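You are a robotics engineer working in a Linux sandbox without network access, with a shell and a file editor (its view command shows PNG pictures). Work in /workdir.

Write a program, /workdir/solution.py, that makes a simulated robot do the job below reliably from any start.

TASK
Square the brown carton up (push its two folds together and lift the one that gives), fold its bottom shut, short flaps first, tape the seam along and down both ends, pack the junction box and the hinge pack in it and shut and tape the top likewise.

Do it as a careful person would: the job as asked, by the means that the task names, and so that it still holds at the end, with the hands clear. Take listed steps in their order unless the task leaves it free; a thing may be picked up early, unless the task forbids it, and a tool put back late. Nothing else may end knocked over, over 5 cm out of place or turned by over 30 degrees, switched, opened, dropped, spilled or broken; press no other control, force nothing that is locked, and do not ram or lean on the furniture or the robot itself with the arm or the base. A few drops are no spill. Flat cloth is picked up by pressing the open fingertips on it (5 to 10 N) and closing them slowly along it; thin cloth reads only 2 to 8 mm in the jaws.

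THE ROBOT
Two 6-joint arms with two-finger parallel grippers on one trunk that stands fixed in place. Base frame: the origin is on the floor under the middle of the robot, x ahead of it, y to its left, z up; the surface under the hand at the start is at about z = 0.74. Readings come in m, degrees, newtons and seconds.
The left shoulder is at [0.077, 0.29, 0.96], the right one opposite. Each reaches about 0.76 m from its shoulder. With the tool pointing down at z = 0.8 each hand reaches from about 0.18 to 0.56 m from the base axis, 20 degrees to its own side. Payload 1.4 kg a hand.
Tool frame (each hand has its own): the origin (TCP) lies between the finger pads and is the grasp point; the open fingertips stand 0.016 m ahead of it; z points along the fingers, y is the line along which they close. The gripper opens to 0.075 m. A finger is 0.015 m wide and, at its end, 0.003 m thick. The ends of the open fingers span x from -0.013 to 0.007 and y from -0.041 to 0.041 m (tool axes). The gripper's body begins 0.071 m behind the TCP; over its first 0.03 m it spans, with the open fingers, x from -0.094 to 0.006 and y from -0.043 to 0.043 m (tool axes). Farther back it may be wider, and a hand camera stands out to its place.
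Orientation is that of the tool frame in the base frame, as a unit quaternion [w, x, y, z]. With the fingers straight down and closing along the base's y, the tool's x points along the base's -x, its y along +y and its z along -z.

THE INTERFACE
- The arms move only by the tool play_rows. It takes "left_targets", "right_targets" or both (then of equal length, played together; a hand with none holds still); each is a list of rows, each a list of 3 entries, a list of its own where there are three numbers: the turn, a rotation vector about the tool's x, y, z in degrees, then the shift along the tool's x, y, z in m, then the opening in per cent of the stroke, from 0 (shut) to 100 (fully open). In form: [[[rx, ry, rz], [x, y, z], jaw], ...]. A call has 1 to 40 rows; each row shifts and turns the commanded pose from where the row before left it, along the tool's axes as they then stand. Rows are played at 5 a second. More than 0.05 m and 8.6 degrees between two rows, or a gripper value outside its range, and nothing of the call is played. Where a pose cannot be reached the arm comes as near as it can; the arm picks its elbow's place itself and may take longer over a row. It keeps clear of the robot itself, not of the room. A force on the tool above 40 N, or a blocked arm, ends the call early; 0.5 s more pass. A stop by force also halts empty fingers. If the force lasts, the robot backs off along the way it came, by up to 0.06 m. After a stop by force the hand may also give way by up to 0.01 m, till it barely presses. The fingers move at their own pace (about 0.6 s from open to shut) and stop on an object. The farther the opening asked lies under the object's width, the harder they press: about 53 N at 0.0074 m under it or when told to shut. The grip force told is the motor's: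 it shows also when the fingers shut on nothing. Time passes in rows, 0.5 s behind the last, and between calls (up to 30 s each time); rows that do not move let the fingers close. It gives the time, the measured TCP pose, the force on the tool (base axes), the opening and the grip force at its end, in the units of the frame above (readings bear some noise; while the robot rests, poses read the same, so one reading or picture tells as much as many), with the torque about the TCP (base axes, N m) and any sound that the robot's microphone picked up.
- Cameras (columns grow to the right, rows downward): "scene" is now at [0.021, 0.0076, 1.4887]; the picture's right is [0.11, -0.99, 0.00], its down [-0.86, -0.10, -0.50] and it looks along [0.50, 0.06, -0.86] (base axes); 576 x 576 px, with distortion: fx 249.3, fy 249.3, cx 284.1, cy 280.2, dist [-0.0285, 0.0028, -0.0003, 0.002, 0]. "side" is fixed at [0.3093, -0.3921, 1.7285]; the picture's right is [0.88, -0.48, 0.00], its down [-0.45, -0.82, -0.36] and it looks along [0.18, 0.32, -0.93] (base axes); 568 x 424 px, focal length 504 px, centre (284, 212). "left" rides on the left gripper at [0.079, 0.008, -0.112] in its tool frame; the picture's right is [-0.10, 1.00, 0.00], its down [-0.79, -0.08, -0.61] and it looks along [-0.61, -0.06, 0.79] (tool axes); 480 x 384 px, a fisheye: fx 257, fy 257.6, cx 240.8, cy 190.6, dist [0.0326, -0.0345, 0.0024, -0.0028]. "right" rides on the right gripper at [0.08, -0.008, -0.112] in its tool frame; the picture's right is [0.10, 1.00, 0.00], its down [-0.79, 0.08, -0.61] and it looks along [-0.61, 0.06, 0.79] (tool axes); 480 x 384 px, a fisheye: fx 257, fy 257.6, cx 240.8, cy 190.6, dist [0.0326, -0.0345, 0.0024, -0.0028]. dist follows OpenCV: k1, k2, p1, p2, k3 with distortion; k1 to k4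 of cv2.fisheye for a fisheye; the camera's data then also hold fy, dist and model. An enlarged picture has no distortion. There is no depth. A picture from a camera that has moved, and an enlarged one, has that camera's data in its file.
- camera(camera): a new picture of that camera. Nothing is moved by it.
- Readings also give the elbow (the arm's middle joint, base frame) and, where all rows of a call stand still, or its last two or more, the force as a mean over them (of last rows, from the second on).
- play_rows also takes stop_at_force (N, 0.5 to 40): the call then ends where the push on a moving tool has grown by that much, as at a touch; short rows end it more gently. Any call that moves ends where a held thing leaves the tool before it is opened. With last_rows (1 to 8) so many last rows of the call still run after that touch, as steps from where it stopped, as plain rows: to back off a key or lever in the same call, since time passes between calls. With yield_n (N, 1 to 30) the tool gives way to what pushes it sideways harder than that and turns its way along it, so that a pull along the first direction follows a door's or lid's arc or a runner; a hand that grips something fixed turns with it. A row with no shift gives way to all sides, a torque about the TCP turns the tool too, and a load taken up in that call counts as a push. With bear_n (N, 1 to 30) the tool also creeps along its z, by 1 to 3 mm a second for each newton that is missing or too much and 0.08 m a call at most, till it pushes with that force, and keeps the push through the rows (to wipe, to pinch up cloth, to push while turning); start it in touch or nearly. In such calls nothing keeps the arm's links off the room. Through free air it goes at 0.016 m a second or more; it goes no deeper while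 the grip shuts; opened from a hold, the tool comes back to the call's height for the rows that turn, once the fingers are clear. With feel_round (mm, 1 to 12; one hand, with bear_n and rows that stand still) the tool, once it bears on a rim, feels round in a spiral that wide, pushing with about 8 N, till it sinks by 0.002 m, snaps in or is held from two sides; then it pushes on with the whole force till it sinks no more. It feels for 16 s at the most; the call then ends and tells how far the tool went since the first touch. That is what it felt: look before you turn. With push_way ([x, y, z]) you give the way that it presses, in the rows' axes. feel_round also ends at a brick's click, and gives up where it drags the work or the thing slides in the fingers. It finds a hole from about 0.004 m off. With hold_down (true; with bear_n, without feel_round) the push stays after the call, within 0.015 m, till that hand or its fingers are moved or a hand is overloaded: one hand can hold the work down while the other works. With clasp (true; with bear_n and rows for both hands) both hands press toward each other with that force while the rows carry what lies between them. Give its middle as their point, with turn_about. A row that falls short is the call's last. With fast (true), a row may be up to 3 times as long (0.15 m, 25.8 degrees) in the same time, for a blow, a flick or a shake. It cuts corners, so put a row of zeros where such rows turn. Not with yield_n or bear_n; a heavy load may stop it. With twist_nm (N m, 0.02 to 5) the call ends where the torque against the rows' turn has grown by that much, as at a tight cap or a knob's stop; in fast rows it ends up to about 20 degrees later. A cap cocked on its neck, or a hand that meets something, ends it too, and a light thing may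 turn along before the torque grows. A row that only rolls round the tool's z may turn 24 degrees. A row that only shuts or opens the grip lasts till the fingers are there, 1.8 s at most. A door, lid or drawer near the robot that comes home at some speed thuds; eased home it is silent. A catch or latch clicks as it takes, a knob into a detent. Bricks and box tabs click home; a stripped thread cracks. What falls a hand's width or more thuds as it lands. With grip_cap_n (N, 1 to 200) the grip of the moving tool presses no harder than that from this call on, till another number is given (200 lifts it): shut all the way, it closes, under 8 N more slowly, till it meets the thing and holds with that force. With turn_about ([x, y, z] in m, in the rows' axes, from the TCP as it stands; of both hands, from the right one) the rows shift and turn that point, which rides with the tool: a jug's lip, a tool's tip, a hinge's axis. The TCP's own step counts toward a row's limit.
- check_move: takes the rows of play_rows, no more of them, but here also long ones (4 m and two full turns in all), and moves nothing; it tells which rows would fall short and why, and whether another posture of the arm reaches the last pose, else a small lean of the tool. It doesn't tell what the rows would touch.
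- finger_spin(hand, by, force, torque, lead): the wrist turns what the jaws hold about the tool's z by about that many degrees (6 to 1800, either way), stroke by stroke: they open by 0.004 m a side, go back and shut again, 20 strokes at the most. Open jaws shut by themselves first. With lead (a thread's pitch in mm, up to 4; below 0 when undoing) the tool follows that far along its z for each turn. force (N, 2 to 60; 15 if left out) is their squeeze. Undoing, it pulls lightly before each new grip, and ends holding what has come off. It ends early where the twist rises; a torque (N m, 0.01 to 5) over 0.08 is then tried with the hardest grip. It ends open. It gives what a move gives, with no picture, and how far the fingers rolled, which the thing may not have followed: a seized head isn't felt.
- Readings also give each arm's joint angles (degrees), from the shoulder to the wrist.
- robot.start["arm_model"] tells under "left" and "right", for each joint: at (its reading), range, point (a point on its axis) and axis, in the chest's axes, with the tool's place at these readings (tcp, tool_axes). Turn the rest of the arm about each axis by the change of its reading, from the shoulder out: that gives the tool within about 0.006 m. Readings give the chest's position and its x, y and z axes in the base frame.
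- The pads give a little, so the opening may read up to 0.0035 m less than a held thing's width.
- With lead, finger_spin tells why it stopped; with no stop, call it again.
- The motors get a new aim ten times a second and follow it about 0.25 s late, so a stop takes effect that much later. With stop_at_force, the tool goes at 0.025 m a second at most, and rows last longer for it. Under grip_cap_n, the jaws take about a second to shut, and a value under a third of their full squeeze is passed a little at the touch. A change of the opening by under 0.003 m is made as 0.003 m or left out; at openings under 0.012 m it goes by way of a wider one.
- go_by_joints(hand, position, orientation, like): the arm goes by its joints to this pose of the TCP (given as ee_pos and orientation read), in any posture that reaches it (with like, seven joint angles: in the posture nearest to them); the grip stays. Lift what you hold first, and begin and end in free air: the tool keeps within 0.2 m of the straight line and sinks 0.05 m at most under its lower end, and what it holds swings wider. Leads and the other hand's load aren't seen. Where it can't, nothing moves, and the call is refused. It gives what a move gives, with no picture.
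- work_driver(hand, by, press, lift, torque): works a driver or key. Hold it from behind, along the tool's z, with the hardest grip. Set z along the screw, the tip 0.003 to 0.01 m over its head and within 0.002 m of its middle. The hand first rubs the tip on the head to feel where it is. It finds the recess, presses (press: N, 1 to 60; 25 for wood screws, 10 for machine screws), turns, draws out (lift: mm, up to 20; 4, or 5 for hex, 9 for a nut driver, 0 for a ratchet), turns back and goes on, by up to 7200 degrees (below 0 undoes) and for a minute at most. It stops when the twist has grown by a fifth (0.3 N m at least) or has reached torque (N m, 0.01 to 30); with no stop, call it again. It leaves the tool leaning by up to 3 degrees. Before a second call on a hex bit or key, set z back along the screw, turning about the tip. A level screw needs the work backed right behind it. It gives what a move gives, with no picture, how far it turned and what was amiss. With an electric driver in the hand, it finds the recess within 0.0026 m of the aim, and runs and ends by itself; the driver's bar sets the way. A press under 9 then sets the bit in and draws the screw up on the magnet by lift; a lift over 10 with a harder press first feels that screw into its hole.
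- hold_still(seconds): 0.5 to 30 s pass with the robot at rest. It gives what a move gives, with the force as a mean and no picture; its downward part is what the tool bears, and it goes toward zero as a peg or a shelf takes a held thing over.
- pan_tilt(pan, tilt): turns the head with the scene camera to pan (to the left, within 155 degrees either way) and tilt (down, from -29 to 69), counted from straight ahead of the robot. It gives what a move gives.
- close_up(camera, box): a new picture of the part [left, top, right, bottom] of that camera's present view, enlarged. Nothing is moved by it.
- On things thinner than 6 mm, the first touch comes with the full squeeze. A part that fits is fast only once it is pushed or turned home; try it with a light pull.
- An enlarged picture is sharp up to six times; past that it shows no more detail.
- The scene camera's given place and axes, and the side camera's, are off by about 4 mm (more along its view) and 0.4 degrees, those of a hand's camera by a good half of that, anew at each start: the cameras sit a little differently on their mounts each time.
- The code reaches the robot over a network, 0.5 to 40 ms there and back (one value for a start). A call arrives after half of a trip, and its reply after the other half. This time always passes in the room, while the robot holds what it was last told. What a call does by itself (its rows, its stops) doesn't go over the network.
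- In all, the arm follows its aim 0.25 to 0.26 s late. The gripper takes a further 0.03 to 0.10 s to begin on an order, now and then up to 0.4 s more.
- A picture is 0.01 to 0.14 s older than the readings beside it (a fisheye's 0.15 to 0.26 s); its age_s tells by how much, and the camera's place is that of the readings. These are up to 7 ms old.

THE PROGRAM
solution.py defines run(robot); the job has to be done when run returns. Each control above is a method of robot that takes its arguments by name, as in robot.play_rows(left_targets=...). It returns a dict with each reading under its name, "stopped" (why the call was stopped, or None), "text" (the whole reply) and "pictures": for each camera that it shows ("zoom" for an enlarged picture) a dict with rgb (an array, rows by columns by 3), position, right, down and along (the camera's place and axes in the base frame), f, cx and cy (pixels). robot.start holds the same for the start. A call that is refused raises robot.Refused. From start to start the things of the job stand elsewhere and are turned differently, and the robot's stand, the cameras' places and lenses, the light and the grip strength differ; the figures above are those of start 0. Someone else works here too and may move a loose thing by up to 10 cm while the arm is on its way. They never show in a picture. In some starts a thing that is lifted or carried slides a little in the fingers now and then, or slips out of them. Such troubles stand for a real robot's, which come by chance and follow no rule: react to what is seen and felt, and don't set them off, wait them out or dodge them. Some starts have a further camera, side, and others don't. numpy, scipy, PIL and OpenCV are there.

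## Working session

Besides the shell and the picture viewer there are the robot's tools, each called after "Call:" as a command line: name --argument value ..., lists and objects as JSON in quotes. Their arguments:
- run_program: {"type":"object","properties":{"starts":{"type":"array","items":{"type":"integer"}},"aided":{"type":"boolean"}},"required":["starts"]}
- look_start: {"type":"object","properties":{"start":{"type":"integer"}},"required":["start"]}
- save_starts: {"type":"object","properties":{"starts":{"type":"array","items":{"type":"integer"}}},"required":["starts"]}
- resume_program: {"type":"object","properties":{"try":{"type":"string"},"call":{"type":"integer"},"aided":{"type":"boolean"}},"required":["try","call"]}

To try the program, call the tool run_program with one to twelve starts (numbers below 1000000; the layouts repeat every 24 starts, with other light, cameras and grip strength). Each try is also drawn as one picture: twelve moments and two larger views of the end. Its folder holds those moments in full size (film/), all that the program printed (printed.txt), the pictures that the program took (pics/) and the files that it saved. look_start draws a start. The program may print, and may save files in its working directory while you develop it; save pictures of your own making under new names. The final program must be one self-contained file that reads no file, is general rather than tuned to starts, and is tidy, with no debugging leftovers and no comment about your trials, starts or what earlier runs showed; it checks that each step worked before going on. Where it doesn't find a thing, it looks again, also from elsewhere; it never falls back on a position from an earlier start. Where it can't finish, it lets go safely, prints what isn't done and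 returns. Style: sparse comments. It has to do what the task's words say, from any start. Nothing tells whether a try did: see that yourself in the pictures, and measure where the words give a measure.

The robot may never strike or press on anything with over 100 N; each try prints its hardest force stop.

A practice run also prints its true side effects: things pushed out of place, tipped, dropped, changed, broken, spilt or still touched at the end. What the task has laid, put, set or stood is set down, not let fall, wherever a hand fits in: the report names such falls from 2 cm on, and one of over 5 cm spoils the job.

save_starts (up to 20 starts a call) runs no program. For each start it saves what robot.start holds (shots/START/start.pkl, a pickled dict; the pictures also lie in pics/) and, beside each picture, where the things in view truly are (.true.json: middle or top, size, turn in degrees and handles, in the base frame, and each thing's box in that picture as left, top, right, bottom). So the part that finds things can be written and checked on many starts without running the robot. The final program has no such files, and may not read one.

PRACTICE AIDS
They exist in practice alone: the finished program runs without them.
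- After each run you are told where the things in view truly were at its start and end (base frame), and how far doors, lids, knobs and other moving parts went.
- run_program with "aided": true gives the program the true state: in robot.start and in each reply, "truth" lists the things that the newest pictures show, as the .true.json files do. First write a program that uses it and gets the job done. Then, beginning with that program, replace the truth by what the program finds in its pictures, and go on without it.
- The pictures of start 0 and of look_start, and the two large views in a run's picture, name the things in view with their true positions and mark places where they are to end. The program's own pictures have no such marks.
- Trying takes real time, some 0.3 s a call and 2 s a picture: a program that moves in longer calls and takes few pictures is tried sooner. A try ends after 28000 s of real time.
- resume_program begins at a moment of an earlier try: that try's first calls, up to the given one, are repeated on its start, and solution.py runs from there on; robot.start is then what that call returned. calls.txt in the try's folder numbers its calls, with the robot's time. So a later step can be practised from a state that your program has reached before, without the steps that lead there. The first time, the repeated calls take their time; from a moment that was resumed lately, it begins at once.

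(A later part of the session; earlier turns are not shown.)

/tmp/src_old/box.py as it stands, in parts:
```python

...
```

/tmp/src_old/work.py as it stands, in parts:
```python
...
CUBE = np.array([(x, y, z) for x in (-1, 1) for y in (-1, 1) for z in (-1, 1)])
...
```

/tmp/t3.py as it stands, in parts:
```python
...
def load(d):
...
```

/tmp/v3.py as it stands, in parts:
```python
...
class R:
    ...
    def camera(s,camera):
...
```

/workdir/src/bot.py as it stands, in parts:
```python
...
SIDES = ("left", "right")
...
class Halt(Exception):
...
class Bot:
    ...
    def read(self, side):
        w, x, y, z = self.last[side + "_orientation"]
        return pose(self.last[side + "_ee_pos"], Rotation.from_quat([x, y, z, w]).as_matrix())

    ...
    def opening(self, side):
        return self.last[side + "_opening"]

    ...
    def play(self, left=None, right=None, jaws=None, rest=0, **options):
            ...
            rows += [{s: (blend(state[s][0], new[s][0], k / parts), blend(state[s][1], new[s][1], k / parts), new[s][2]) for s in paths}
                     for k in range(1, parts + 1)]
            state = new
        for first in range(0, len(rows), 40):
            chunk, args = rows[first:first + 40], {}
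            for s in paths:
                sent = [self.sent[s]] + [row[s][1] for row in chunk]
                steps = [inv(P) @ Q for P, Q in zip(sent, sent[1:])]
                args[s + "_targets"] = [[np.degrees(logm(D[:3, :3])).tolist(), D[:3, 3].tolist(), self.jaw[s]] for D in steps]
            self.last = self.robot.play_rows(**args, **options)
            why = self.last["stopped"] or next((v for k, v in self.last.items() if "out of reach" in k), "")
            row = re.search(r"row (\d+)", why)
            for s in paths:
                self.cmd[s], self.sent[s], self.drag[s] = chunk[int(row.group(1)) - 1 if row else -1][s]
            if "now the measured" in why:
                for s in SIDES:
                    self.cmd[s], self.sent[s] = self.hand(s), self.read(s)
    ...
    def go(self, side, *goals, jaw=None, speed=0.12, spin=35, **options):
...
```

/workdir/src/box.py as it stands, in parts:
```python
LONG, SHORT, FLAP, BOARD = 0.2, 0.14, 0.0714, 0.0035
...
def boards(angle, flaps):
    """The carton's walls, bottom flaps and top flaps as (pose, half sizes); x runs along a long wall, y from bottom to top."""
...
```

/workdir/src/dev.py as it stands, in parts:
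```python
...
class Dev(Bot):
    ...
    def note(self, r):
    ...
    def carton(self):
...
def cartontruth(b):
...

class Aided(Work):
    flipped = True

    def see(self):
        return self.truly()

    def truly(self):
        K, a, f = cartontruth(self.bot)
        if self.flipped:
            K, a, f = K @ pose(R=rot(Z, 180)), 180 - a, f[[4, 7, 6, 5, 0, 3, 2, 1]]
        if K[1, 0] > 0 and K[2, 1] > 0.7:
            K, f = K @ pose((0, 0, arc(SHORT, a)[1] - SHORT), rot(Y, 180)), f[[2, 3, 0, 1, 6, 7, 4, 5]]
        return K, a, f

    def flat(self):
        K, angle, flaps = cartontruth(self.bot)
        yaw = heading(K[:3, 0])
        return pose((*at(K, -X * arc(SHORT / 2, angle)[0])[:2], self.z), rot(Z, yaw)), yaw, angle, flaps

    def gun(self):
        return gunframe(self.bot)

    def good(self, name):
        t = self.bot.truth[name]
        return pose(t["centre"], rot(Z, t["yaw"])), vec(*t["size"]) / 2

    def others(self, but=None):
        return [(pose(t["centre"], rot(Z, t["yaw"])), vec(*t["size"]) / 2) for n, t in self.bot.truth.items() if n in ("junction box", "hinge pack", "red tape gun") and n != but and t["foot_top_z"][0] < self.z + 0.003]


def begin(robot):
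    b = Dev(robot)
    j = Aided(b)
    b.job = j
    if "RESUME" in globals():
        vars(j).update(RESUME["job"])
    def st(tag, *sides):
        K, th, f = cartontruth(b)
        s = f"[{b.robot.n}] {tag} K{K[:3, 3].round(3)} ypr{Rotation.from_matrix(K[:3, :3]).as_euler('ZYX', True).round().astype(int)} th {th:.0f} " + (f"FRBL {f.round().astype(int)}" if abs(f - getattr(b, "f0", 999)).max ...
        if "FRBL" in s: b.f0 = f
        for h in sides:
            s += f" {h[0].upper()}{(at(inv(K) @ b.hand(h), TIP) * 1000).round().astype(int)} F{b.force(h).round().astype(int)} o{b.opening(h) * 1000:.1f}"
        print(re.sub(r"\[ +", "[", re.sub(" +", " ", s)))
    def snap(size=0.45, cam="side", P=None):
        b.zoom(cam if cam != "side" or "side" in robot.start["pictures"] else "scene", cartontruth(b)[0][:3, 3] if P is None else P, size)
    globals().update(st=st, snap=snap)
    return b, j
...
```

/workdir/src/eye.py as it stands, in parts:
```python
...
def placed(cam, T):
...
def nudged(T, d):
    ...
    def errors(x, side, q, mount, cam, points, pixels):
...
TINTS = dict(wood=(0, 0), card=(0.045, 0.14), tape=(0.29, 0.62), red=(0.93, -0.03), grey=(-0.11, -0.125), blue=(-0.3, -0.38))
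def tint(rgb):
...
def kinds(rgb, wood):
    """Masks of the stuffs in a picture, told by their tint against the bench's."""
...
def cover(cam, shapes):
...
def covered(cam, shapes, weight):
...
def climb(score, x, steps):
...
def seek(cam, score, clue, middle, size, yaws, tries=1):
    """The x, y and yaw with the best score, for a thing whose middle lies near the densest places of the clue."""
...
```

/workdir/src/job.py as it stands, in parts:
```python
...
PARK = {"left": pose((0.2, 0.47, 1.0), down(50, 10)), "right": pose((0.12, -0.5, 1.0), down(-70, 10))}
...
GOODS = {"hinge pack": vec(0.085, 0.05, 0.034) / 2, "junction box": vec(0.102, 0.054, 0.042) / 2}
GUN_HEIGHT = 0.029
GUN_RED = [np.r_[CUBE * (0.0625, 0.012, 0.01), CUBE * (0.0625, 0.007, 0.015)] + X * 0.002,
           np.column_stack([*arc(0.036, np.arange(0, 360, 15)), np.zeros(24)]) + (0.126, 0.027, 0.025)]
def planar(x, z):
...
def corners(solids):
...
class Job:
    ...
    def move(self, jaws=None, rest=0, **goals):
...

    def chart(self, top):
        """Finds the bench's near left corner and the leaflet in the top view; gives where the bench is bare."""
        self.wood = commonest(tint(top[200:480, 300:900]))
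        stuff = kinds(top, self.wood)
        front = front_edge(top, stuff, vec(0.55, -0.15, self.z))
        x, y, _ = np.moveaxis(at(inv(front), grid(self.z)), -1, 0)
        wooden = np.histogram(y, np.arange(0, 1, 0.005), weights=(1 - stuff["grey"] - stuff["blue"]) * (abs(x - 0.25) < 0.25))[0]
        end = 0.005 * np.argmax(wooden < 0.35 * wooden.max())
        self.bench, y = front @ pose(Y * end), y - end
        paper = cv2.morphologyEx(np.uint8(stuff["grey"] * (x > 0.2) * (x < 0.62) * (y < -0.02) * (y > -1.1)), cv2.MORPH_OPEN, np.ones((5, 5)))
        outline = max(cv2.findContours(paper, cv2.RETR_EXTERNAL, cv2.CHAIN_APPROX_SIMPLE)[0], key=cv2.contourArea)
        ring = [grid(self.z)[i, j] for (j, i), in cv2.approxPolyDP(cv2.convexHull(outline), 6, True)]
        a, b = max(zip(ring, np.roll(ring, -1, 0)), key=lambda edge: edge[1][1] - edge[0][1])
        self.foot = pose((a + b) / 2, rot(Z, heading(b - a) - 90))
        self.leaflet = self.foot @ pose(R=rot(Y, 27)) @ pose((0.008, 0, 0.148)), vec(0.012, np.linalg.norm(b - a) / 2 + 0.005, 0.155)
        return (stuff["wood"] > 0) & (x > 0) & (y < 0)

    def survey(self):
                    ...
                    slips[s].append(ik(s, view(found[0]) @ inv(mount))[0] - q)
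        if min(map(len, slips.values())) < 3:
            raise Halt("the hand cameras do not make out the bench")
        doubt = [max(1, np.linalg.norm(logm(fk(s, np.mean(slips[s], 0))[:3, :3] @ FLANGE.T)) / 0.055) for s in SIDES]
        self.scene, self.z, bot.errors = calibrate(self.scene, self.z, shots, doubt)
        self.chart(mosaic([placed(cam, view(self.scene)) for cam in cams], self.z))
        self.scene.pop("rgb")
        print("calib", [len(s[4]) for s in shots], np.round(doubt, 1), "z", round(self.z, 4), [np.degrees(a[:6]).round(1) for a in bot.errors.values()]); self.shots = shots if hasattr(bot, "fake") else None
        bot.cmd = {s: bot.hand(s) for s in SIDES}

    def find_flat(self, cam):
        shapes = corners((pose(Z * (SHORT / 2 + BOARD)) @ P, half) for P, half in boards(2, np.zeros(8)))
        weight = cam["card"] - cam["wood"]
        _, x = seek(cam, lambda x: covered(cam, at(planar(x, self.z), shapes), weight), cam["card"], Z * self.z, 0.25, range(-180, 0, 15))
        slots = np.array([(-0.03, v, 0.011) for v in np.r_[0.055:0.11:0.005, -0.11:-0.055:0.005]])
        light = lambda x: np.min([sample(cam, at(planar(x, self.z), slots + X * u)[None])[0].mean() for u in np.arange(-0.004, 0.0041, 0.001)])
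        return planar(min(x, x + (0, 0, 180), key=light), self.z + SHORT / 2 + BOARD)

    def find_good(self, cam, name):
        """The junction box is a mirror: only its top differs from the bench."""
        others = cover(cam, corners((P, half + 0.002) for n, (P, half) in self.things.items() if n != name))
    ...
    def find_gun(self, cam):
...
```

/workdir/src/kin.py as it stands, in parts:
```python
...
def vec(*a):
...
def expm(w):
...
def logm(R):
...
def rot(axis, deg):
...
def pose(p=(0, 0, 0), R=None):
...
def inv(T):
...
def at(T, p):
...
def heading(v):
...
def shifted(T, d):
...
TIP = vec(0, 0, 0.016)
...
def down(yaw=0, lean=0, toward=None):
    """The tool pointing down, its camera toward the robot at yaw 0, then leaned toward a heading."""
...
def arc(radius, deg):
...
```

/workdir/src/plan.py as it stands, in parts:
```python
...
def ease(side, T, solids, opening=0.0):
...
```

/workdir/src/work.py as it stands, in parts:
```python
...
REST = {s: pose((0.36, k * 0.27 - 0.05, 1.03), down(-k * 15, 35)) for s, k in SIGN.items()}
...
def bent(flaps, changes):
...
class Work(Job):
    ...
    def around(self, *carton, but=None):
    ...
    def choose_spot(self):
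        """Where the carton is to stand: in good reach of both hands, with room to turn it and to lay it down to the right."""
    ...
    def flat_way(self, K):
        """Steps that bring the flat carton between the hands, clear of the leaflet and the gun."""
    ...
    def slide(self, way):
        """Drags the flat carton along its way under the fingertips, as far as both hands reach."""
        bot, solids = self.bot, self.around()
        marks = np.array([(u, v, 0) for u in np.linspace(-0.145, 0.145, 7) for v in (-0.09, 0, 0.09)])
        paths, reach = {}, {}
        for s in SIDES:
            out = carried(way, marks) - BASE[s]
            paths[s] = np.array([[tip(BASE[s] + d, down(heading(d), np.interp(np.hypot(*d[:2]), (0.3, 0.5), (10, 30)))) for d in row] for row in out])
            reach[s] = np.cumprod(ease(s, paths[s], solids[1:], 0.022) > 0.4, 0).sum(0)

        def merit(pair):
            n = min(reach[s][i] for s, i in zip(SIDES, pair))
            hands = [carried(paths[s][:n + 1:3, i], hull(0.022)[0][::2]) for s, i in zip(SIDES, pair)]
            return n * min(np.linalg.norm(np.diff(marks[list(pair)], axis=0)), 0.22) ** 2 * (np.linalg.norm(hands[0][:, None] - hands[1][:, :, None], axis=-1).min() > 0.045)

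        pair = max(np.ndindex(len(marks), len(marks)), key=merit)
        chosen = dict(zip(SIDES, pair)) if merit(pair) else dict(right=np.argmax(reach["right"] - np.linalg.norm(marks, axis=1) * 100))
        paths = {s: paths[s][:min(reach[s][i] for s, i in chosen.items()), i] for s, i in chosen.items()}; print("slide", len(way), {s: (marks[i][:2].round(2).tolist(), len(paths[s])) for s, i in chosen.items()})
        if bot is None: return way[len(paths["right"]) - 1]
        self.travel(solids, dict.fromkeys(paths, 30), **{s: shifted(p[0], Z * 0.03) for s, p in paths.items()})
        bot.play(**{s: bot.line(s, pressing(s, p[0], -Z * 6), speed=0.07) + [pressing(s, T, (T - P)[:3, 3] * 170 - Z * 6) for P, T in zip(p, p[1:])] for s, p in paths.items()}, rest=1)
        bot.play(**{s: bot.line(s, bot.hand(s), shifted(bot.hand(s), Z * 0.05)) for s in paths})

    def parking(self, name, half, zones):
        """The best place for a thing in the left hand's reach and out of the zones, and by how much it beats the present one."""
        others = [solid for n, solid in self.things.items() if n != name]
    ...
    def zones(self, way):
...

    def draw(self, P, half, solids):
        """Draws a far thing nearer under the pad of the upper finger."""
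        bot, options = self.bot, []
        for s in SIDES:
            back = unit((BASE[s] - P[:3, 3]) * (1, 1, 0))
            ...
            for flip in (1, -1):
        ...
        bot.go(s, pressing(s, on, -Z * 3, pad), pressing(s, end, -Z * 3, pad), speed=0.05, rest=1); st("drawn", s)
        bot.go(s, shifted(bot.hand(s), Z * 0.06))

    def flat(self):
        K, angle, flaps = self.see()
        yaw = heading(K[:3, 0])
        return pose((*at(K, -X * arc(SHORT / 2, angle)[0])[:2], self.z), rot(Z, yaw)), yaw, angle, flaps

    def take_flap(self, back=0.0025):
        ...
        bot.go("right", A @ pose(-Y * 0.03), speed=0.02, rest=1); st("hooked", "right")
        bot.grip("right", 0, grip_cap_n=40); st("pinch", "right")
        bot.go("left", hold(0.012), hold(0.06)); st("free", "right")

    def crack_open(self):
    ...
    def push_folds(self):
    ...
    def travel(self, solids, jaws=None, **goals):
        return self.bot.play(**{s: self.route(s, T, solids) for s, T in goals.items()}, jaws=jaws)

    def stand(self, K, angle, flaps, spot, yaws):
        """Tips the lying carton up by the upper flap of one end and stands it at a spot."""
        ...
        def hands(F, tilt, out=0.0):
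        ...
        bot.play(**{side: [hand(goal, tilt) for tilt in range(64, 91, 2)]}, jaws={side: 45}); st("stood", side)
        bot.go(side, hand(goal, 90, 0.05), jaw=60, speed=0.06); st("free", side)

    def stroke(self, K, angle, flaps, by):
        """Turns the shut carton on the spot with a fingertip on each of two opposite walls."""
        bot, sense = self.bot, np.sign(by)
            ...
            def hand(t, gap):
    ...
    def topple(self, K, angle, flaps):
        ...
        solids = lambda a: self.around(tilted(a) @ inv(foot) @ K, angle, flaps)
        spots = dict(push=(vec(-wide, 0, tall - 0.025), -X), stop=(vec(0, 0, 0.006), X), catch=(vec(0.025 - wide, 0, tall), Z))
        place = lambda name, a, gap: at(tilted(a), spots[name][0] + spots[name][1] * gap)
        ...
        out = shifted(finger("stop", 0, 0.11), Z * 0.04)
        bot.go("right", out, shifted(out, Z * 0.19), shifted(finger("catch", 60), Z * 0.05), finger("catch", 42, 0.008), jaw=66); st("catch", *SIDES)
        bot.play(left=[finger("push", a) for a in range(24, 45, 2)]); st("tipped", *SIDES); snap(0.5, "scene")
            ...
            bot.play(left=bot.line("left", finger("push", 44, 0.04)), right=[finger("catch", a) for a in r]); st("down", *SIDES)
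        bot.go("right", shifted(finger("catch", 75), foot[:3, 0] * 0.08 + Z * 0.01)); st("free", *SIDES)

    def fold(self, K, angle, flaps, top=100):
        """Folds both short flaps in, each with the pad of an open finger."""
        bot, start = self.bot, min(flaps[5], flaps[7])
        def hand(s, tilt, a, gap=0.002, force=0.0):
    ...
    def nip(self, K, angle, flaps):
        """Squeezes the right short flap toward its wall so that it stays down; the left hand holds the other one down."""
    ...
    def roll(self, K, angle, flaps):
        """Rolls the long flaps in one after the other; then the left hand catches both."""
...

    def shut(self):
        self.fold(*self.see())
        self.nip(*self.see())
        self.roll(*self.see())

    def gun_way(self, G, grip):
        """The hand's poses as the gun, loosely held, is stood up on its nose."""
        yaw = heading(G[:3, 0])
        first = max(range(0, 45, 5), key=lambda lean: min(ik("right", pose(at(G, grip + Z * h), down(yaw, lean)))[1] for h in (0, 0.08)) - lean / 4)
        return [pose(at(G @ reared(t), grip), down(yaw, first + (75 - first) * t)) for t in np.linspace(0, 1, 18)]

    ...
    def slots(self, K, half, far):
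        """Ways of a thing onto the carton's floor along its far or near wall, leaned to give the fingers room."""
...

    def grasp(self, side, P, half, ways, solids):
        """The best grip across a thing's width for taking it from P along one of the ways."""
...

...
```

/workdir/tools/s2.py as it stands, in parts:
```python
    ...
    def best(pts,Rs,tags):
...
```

View /workdir/v/a.png

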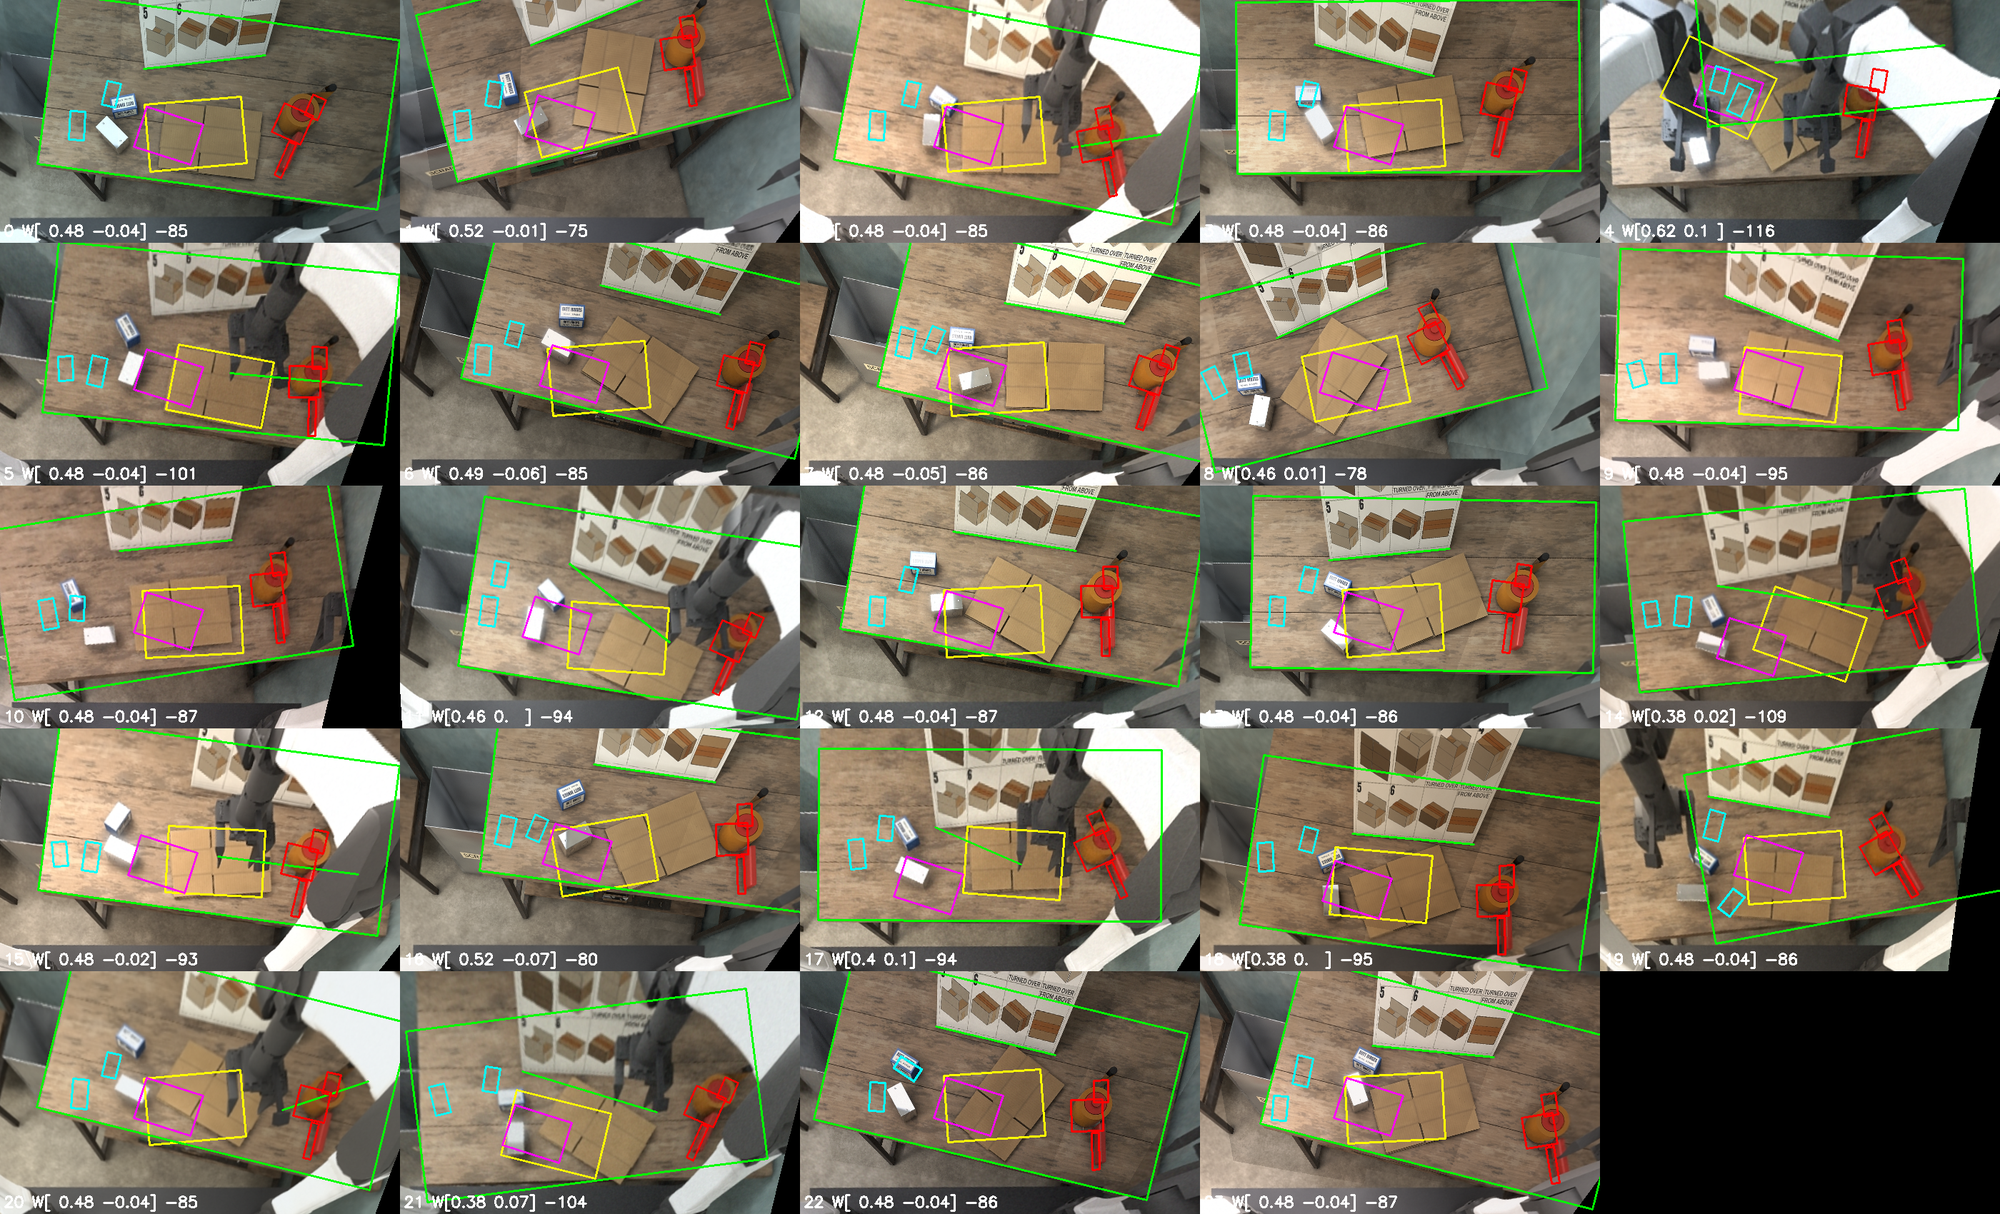

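```bash
cd /workdir && python3 - <<'E'
s=open('src/job.py').read()
s=s.replace("""        bot.cmd = {s: bot.hand(s) for s in SIDES}
""","""        bot.cmd = {s: bot.hand(s) for s in SIDES}
        self.eyes = {s: (nudged(mount, bot.errors[s][18:]), np.median(tint(cam["rgb"])[tuple(np.int32(pixels).T[::-1])], 0))
                     for s, _, mount, cam, _, pixels in shots[::-1]}
        self.move(**PARK)
        cam = self.look(*WHOLE)
        self.G = self.find_gun(cam)[1]
        self.carton = self.find_flat(self.look(self.find_flat(cam)[:3, 3] - Z * 0.07, 0.5)), 2, np.zeros(8)
        for name in GOODS:
            self.things[name] = self.find_good(cam, name)[1:]
            self.good(name)
        self.gun_place = self.gun()
""")
s=s.replace("CUBE * (0.0625, 0.012","CUBE * (0.0625, 0.012").replace("GUN_HEIGHT = ","WHOLE = vec(0.52, -0.1, 0.74), 1.2\nGUN_HEIGHT = ")
s=s.replace("    def chart(",'''    def glance(self, side):
        mount, wood = self.eyes[side]
        cam = placed(dict(self.robot.camera(camera=side)["pictures"][side].items()), self.bot.hand(side) @ mount)
        return dict(cam, **kinds(cam["rgb"], wood))

    def chart(''')
s+='''
    def find_carton(self, cam, K, angle, flaps):
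        weight, posture = cam["card"] - cam["wood"], pose(Z * K[2, 3], K[:3, :3])
        shapes = at(posture, corners(boards(angle, flaps)))
        score = lambda x, shapes: covered(cam, at(planar(x, 0), shapes), weight) / cam["f"] ** 2
        _, x = seek(cam, lambda x: score(x, shapes), cam["card"], shapes.mean((0, 1)), 0.22, range(-90, 90, 15))
        x = climb(lambda x: score(x, at(posture, corners(boards(x[3], flaps)))), np.r_[x, angle], vec(0.004, 0.004, 2, 4))[1]
        mask = cover(cam, at(planar(x, 0) @ posture, corners(boards(x[3], flaps))))
        seen = (cam["card"] * mask).sum()
        return (seen - (cam["wood"] * mask).sum()) / max((cam["card"] * (cam["bench"] | mask)).sum(), 0.4 * mask.sum(), 1), planar(x, 0) @ posture, x[3], flaps

    def search(self, name, find, point, size, enough):
        """Looks where the thing was, and failing that over the whole bench with the arms drawn aside."""
        found = find(self.look(point, size))
        if found[0] < enough or np.linalg.norm(found[1][:2, 3] - point[:2]) > size / 4:
            print("!! again", name, found[0])
            if found[0] < enough:
                self.stand_back()
                found = find(self.look(*WHOLE))
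            found = find(self.look(found[1][:3, 3], size * 1.2))
            if found[0] < enough * 0.8:
                raise Halt(f"the {name} is not to be seen")
        print(f"<{name} {found[0]:.2f}>", end=" ")
        return found[1:]

    def good(self, name):
        self.things[name] = self.search(name, lambda cam: self.find_good(cam, name), self.things[name][0][:3, 3], 0.32, 1.35)
        return self.things[name]

    def gun(self):
        self.G, = self.search("tape gun", self.find_gun, at(self.G, X * 0.06), 0.45, 0.75)
        return self.G

    def see(self, *beliefs):
        """The carton's pose, the angle of its walls and those of its flaps, in whichever believed posture fits best."""
        beliefs = beliefs or [self.carton]
        find = lambda cam: max((self.find_carton(cam, *belief) for belief in beliefs), key=lambda found: found[0])
        K, angle, flaps = self.search("carton", find, beliefs[0][0][:3, 3], 0.46, 0.85)
        if K[1, 0] > 0 and K[2, 1] > 0.7:
            K, flaps = K @ pose((0, 0, arc(SHORT, angle)[1] - SHORT), rot(Y, 180)), flaps[[2, 3, 0, 1, 6, 7, 4, 5]]
        self.carton = K, angle, flaps
        return self.carton
'''
open('src/job.py','w').write(s)

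s=open('src/work.py').read()
s=s.replace("""        K, angle, flaps = self.see()
        yaw = heading(K[:3, 0])
        return pose((*at(K""","""        K, angle, flaps = self.carton
        yaw = heading(K[:3, 0])
        return pose((*at(K""")
s=s.replace("""    def stand(self,""","""    def stand_back(self):
        self.travel(self.around(*self.carton), **PARK)

    def stand(self,""")
s=s.replace("""for s, T in goals.items()}, jaws=jaws)
""","""for s, T in goals.items()}, jaws=jaws, rest=1)
""")
s=s.replace("""jaw=60, speed=0.06); st("free", side)
""","""jaw=60, speed=0.06); st("free", side)
        self.travel(self.around(carton(goal, 90), angle, flaps), **REST)
        self.see((carton(goal, 90), angle, flaps), (K, angle, flaps))
""")
s=s.replace("catch=(vec(0.025 - wide, 0, tall), Z)","catch=(vec(-0.095, 0, tall), Z)")
s=s.replace("""        bot.go("right", out, shifted(out""","""        bot.go("right", out)
        bot.go("right", shifted(out""")
s=s.replace("""foot[:3, 0] * 0.08 + Z * 0.01)); st("free", *SIDES)
""","""foot[:3, 0] * 0.08 + Z * 0.01)); st("free", *SIDES)
        self.travel(solids(90), **REST)
        self.see((tilted(90) @ inv(foot) @ K, angle, flaps), (K, angle, flaps))
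""")
a=s.index("    def shut("); b=s.index("    def gun_way")
s=s[:a]+'''    def shut(self):
        K, angle, flaps = self.carton
        self.fold(K, angle, flaps)
        K, angle, flaps = self.see((K, angle, bent(flaps, {5: 55, 7: 55})))
        self.nip(K, angle, flaps)
        K, angle, flaps = self.see((K, angle, bent(flaps, {5: 90, 7: 90})))
        self.roll(K, angle, flaps)
        self.see((K, angle, np.r_[flaps[:4], [90] * 4]))

'''+s[b:]
a=s.index("    def grasp(")
s=s[:a]+'''    def grasp(self, P, half, ways, solids):
        """The best grip across a thing's width for taking it from P along one of the ways."""
        options = [(along, lean, flip) for along in (0, -0.012, 0.012, -0.024) for lean in range(-24, 62, 6) for flip in (0, 180)]
        grips = np.array([pose(R=rot(Z, flip)) @ pose((along, 0, half[2] - 0.007 - abs(lean) / 8000), down(0, lean)) for along, lean, flip in options])
        alike = P, P @ pose(R=rot(Z, 180))
        take = np.min([[ease("left", shifted(Q, Z * h) @ grips, solids, 0.075) for Q in alike] for h in (0, 0.05)], 0)
        score = np.array([np.min([take.max(0), *(ease("left", Q @ grips, solids, 2 * half[1] + 0.008) for Q in way)], 0) for way in ways])
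        way, grip = np.unravel_index(np.argmax(np.minimum(score, 0.7) - [abs(along) * 8 + abs(lean) / 500 for along, lean, _ in options]), score.shape); print("grasp", score[way, grip].round(2), way, options[grip])
        return score[way, grip], alike[take[:, grip].argmax()], grips[grip], ways[way]

    def carry(self, name, ways):
        """Takes a thing along one of the ways with the left hand and sets it down. False if no grip serves."""
        bot, (P, half), solids = self.bot, self.things[name], self.around(*self.carton, but=name)
        score, P, grip, way = self.grasp(P, half, ways, solids)
        if score < 0.2:
            return False
        self.travel(solids + [(P, half)], dict(left=100), right=REST["right"], left=shifted(P, Z * 0.05) @ grip)
        cam = self.glance("left"); print("there", cv2.mean(cam["wood"], cover(cam, [at(P, CUBE[1::2] * half)]))[0])
        if cv2.mean(cam["wood"], cover(cam, [at(P, CUBE[1::2] * half)]))[0] < 1.3:
            bot.go("left", P @ grip, speed=0.07)
            bot.grip("left", 0, grip_cap_n=18); st("taken", "left")
            if abs(bot.opening("left") - 2 * half[1]) < 0.008:
                bot.load["left"], bot.cargo["left"] = (1.3, inv(grip)[:3, 3]), at(inv(grip), CUBE * half)
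                if bot.go("left", shifted(P, Z * 0.035) @ grip) and self.travel(solids, left=way[0] @ grip) and bot.go("left", *[Q @ grip for Q in way[1:-1]], speed=0.08):
                    bot.go("left", way[-1] @ grip, speed=0.03); st("down", "left")
                    self.things[name] = way[-1], half
                    bot.load["left"] = 0.0, TIP
                    bot.grip("left", min(100, (bot.opening("left") + 0.009) / 0.00075))
                    bot.go("left", bot.cmd["left"] @ pose(-Z * 0.03), speed=0.04)
                    bot.go("left", *[Q @ grip @ pose(-Z * 0.015) for Q in way[-3::-1]])
            bot.load["left"], bot.cargo["left"] = (0.0, TIP), np.zeros((0, 3))
            bot.grip("left", 100, grip_cap_n=200)
        self.travel(self.around(*self.carton), left=PARK["left"])
        return True

    def park(self, name, zones, anyway=False):
        for _ in range(6):
            P, half = self.good(name)
            Q, gain = self.parking(name, half, zones)
            if gain < 0.015 and not anyway:
                return
            if self.carry(name, [[shifted(Q, Z * h) for h in (0.04, 0.012, 0)]]):
                anyway = False
            else:
                self.draw(name)

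    def lay_out(self):
        """Clears the goods away and brings the flat carton between the hands."""
        for _ in range(6):
            way = self.flat_way(self.carton[0])
            for name in sorted(GOODS, key=lambda name: self.things[name][0][0, 3]):
                if self.parking(name, self.things[name][1], self.zones(way))[1] > 0.015:
                    self.park(name, self.zones(way))
            way = self.flat_way(self.see()[0])
            if len(way) < 4:
                return
            self.slide(way)

    def square(self):
        for back in (0.0025, 0.001, 0.003, 0, 0.002, 0.001, 0, 0.002):
            angle = self.carton[1]
            if angle > 84:
                return
            if angle > 12:
                self.push_folds()
                angle = 90
            else:
                self.lay_out()
                self.take_flap(back)
                if self.bot.opening("right") > 0.001:
                    self.crack_open()
                    angle = 20
            K, before, flaps = self.carton
            self.carton = K @ pose(X * (arc(SHORT / 2, angle)[0] - arc(SHORT / 2, before)[0])), angle, flaps
            self.travel(self.around(*self.carton), **REST)
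            self.see(self.carton, (K, before, flaps))

    def pack(self, name, far):
        self.carry(name, self.slots(self.see()[0], self.good(name)[1], far))
'''
s=s.replace("""    def draw(self, P, half, solids):""","""    def draw(self, name):""").replace("bot, options = self.bot, []","bot, (P, half), solids, options = self.bot, self.things[name], self.around(*self.carton, but=name), []")
s=s.replace("""        bot.go(s, shifted(bot.hand(s), Z * 0.06))
""","""        bot.go(s, shifted(bot.hand(s), Z * 0.06))
        self.things[name] = shifted(P, (end - on)[:3, 3]), half
        self.stand_back()
""")
s=s.replace("""shifted(bot.hand(s), Z * 0.05)) for s in paths})
""","""shifted(bot.hand(s), Z * 0.05)) for s in paths})
        self.travel(solids, **REST)
        self.see((way[len(paths["right"]) - 1] @ inv(way[0]) @ self.carton[0], *self.carton[1:]))
""")
s=re.sub(r"        if bot is None:.*\n","",s) if (re:=__import__('re')) else s
open('src/work.py','w').write(s)

s=open('src/dev.py').read()
a=s.index("class Aided"); b=s.index("def begin")
s=s[:a]+'''class Aided(Work):
    flipped, hybrid = False, True

    def zoom(self, point, size):
        close = self.robot.close_up
        def spy(**k):
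            r = close(**k); self.bot.note(r); return r
        self.robot.close_up = spy
        try: return Work.zoom(self, point, size)
        finally: del self.robot.close_up

    def look(self, point, size):
        global CAM
        CAM = Work.look(self, point, size)
        return CAM

    def see(self, *beliefs):
        beliefs = beliefs or [self.carton]
        K, a, f = Work.see(self, *beliefs)
        if not self.bot.truth:
            print(f"[{self.robot.n}] see", K[:2, 3].round(3), round(heading(K[:3, 0])), round(a), f[4:].round()); return K, a, f
        T, th, g = self.truly()
        pickle.dump(dict(cam={k: v for k, v in CAM.items() if k not in ("shade", *TINTS)}, wood=self.wood, leaflet=self.leaflet, z=self.z, beliefs=beliefs, truth=(T, th, g), fresh=self.bot.fresh), open(f"see{self.robot.n:03}.pkl", "wb"))
        print(re.sub(" +", " ", f"[{self.robot.n}] see {K[:2, 3].round(3)} {heading(K[:3, 0]):.0f} err {((K - T)[:3, 3] * 1000).round().astype(int)} {np.degrees(logm(K[:3, :3] @ T[:3, :3].T)).round().astype(int)} a {a:.0f}/{th:.0f} f {f[4:].round().astype(int)}/{g[4:].round().astype(int)}"))
        if self.hybrid:
            self.carton = K, a, g
        return self.carton

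    def truly(self):
        K, a, f = cartontruth(self.bot)
        alike = [(K, a, f), (K @ pose(R=rot(Z, 180)), 180 - a, f[[4, 7, 6, 5, 0, 3, 2, 1]])]
        alike += [(K @ pose((0, 0, arc(SHORT, a)[1] - SHORT), rot(Y, 180)), a, f[[2, 3, 0, 1, 6, 7, 4, 5]]) for K, a, f in alike]
        return max(alike, key=lambda c: (c[0][:3, :3] * self.carton[0][:3, :3]).sum())


'''+s[b:]
s=s.replace("""    def st(tag, *sides):
""","""    def st(tag, *sides):
        if not b.truth: return print(f"[{b.robot.n}] {tag}", *[f"{b.opening(h) * 1000:.1f}" for h in sides])
""")
open('src/dev.py','w').write(s)
s=open('src/box.py').read()
s+='''

def upended(K, angle, flaps):
    """The same carton, its other end counted as the top."""
    return K @ pose(R=rot(Z, 180)), 180 - angle, flaps[[4, 7, 6, 5, 0, 3, 2, 1]]
'''
open('src/box.py','w').write(s)
E
cat > exp/e55.py <<'E'

def run(robot):
    b,j=begin(robot)
    try:
        j.survey()
        j.spot=j.choose_spot(); print("spot",j.spot)
        j.square()
        j.carton=upended(*j.carton)
        j.stand(*j.carton,j.spot+X*0.015,(-108,-100,-115))
        j.shut()
        b.grip("right",50)
    finally:
        robot.pan_tilt(pan=120,tilt=0)
E
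cat > tools/dry.py <<'E'
"""dry.py exp layouts...: kinematic dry run"""
exec(open('/workdir/tools/data.py').read())
import sys,io,contextlib,traceback
LAY=pickle.load(open('/workdir/tools/layouts.pkl','rb'))
class Ideal:
    Refused=Exception
    def __init__(s): s.T={k:PARK[k].copy() for k in SIDES}; s.j={k:100 for k in SIDES}; s.t=0; s.start=s.reply()
    def reply(s):
        r=dict(stopped=None,text='',pictures={},clock=s.t)
        for k in SIDES:
            x,y,z,w=Rotation.from_matrix(s.T[k][:3,:3]).as_quat()
            r.update({k+'_ee_pos':s.T[k][:3,3],k+'_orientation':[w,x,y,z],k+'_force':[0,0,0],k+'_opening':max(s.j[k]*0.00075,{18:0.052,6:0.022}.get(getattr(s,'cap',0),0.022 if getattr(s,'gun',0) and k=='right' else 0.003))})
        return r
    def play_rows(s,**a):
        s.cap=a.get('grip_cap_n',getattr(s,'cap',0)); s.gun=(getattr(s,'gun',0) or s.cap==6) and not s.j['right']
        for k in SIDES:
            for w,p,s.j[k] in a.get(k+'_targets',[]): s.T[k]=s.T[k]@pose(p,expm(np.radians(w)))
        s.t+=0.5+0.2*max(len(a.get(k+'_targets',[])) for k in SIDES)
        return s.reply()
    def hold_still(s,**k): return s.reply()
    pan_tilt=hold_still
friction=lambda q:np.zeros(6)
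Dev.after=lambda s:None
class Aided(Work):
    def survey(self):
        vars(self).update(copy.deepcopy(LAY[NOW])); self.gun_place=self.G
        if SPOT: self.choose_spot=lambda:vec(*SPOT,self.z)
    def good(self,name): return self.things[name]
    def gun(self): return self.G
    def see(self,*beliefs):
        K,angle,flaps=(beliefs or [self.carton])[0]
        if K[1, 0] > 0 and K[2, 1] > 0.7: K, flaps = K @ pose(R=rot(Y, 180)), flaps[[2, 3, 0, 1, 6, 7, 4, 5]]
        self.carton=K,angle,flaps; return self.carton
    def glance(self,side): return dict(placed(dict(rgb=np.zeros((9,9,3)),f=1,cx=4,cy=4),pose((0,0,9),down())),**{k:np.zeros((9,9),np.float32) for k in TINTS})
    def there(self,*a): return True
    def taped(self,*a): return True
    def in_hand(self,*a): pass
    def inside(self,name): return np.linalg.norm(self.things[name][0][:2,3]-self.carton[0][:2,3])<0.08
_b=begin
def begin(r):
    global BOT
    b,j=_b(r); BOT=b; globals().update(st=lambda *a:0,snap=lambda *a:0,gst=lambda *a:0,gs=lambda *a:0); return b,j
exec(open(sys.argv[1]).read())
for a in sys.argv[2:]:
    NOW,*SPOT=eval(a+','); f=io.StringIO(); t=time.time(); R=Ideal()
    with contextlib.redirect_stdout(f):
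        try: run(R)
        except Exception: print(traceback.format_exc()[-400:])
    print(a,f"{R.t:.0f}s cpu {time.time()-t:.0f}:",re.sub(' +',' ',f.getvalue().replace('\n',' | ')))
E
python3 tools/dry.py exp/e55.py 16 0 1 6 8 18
```

```text
16 208s cpu 3: spot [ 0.515 -0.07 0.741] | grasp 1.13 0 (0, 42, 0) | there 0.0 | grasp -0.78 0 (-0.024, 60, 0) | draw right 1.69 [ 0. -0.016 0.016] | grasp 0.74 0 (-0.012, 48, 0) | there 0.0 | slide 20 {'right': ([0.0, 0.0], 20)} | 0.1250041201904671 -0.07780787750339707 0.06657188274627712 | stand 0.09 right (-0.025, -30, 1) -18.0 | fold {'left': np.int64(28), 'right': np.int64(16)} | !! limit left -0.2 [-21. 51. -59. 66. 20. -16.] | nip 0.8 (20, 12, 0.024) | hold 0.94 [ 0.2 -0.7 -0.6] [-0.9 -0.4 0.2] | roll 0.63 (24, 80) | roll 0.39 (0, 90) | !! limit left -15.1 [-22. 54. -59. 66. 43. 53.] | Traceback (most recent call last): | File "/workdir/tools/dry.py", line 47, in <module> | try: run(R) | ~~~^^^ | File "<string>", line 10, in run | File "<string>", line 1224, in shut | File "<string>", line 1200, in roll | File "<string>", line 1210, in straddle | File "<string>", line 988, in travel | File "<string>", line 559, in play | Halt: out of reach | | 
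0 205s cpu 3: spot [ 0.475 -0.04 0.74 ] | grasp 0.73 0 (0, 0, 0) | there 0.0 | grasp 0.67 0 (0, 30, 0) | there 0.0 | slide 6 {'left': ([-0.14, -0.09], 6), 'right': ([0.0, 0.09], 6)} | !! limit right -1.1 [ 37. 14. 70. -41. 24. -68.] | !! limit right -1.6 [ 36. 28. 70. -54. 24. -69.] | 0.12501148660113076 -0.07780621531321003 0.06657589878791181 | stand 0.44 right (0.025, -15, 1) -18.0 | fold {'left': np.int64(20), 'right': np.int64(16)} | nip 0.8 (20, 12, 0.024) | hold 0.99 [ 0.2 -0.7 -0.6] [-0.9 -0.4 0.2] | roll 0.78 (24, 80) | roll 0.62 (0, 90) | 
1 210s cpu 3: spot [ 0.515 -0.01 0.741] | grasp 0.99 0 (0, 12, 0) | there 0.0 | grasp 1.06 0 (0, 36, 0) | there 0.0 | slide 25 {'left': ([-0.14, 0.09], 25), 'right': ([0.0, -0.09], 25)} | 0.12500532166356618 -0.07780772580504214 0.06657240222009364 | !! limit right -4.0 [ -3. 69. -59. 74. -24. -17.] | !! limit right -8.2 [ 8. 60. -59. 79. -23. -5.] | stand 0.62 right (0, -45, 1) -18.0 | fold {'left': np.int64(28), 'right': np.int64(16)} | nip 0.8 (20, 12, 0.024) | hold 0.99 [ 0.2 -0.7 -0.6] [-0.9 -0.4 0.2] | roll 0.94 (0, 80) | roll 0.92 (0, 90) | !! limit left -9.9 [-16. 53. -59. 73. 46. 60.] | 
6 258s cpu 4: spot [ 0.49 -0.06 0.744] | grasp -1.9 0 (0, 0, 0) | draw right 1.8 [ 0. -0.016 0.016] | grasp 0.6 0 (0, 36, 0) | there 0.0 | grasp -2.7 0 (0, 60, 0) | draw right 1.74 [ 0. -0.016 0.016] | grasp -0.24 0 (0, 54, 0) | draw right 1.8 [ 0. -0.016 0.016] | grasp 1.16 0 (0, 36, 0) | there 0.0 | slide 15 {'right': ([0.0, 0.0], 15)} | !! limit right -4.7 [ 35. 26. 72. -55. 22. -70.] | 0.12501084695322362 -0.07780643876541399 0.06657546080163579 | stand 0.31 right (0.025, -15, 1) -18.0 | fold {'left': np.int64(24), 'right': np.int64(16)} | nip 0.8 (20, 12, 0.024) | hold 0.99 [ 0.2 -0.7 -0.6] [-0.9 -0.4 0.2] | roll 0.67 (24, 80) |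 roll 0.45 (0, 90) | !! limit left -3.9 [-22. 53. -59. 68. 43. 53.] | 
8 200s cpu 3: spot [0.465 0.01 0.745] | grasp 0.79 0 (0, 0, 0) | there 0.0 | grasp 0.87 0 (0, 6, 0) | there 0.0 | slide 16 {'left': ([-0.14, -0.09], 16), 'right': ([0.1, -0.09], 16)} | 0.12501564433510284 -0.07780420907172236 0.06657936919456553 | stand 0.76 right (0, -30, 1) -18.0 | fold {'left': np.int64(20), 'right': np.int64(16)} | nip 0.8 (20, 12, 0.024) | hold 0.99 [ 0.2 -0.7 -0.6] [-0.9 -0.4 0.2] | roll 0.94 (0, 80) | roll 0.76 (0, 85) | 
18 55s cpu 1: spot [0.385 0. 0.74 ] | grasp 1.0 0 (0, 0, 0) | there 0.0 | grasp 1.05 0 (0, 18, 0) | there 0.0 | slide 9 {'left': ([-0.14, -0.09], 9), 'right': ([0.0, 0.09], 9)} | !! limit right -10.4 [ 67. 26. 58. -15. 47. -27.] | Traceback (most recent call last): | File "/workdir/tools/dry.py", line 47, in <module> | try: run(R) | ~~~^^^ | File "<string>", line 7, in run | File "<string>", line 1367, in square | File "<string>", line 916, in take_flap | File "<string>", line 559, in play | Halt: out of reach | | 
```

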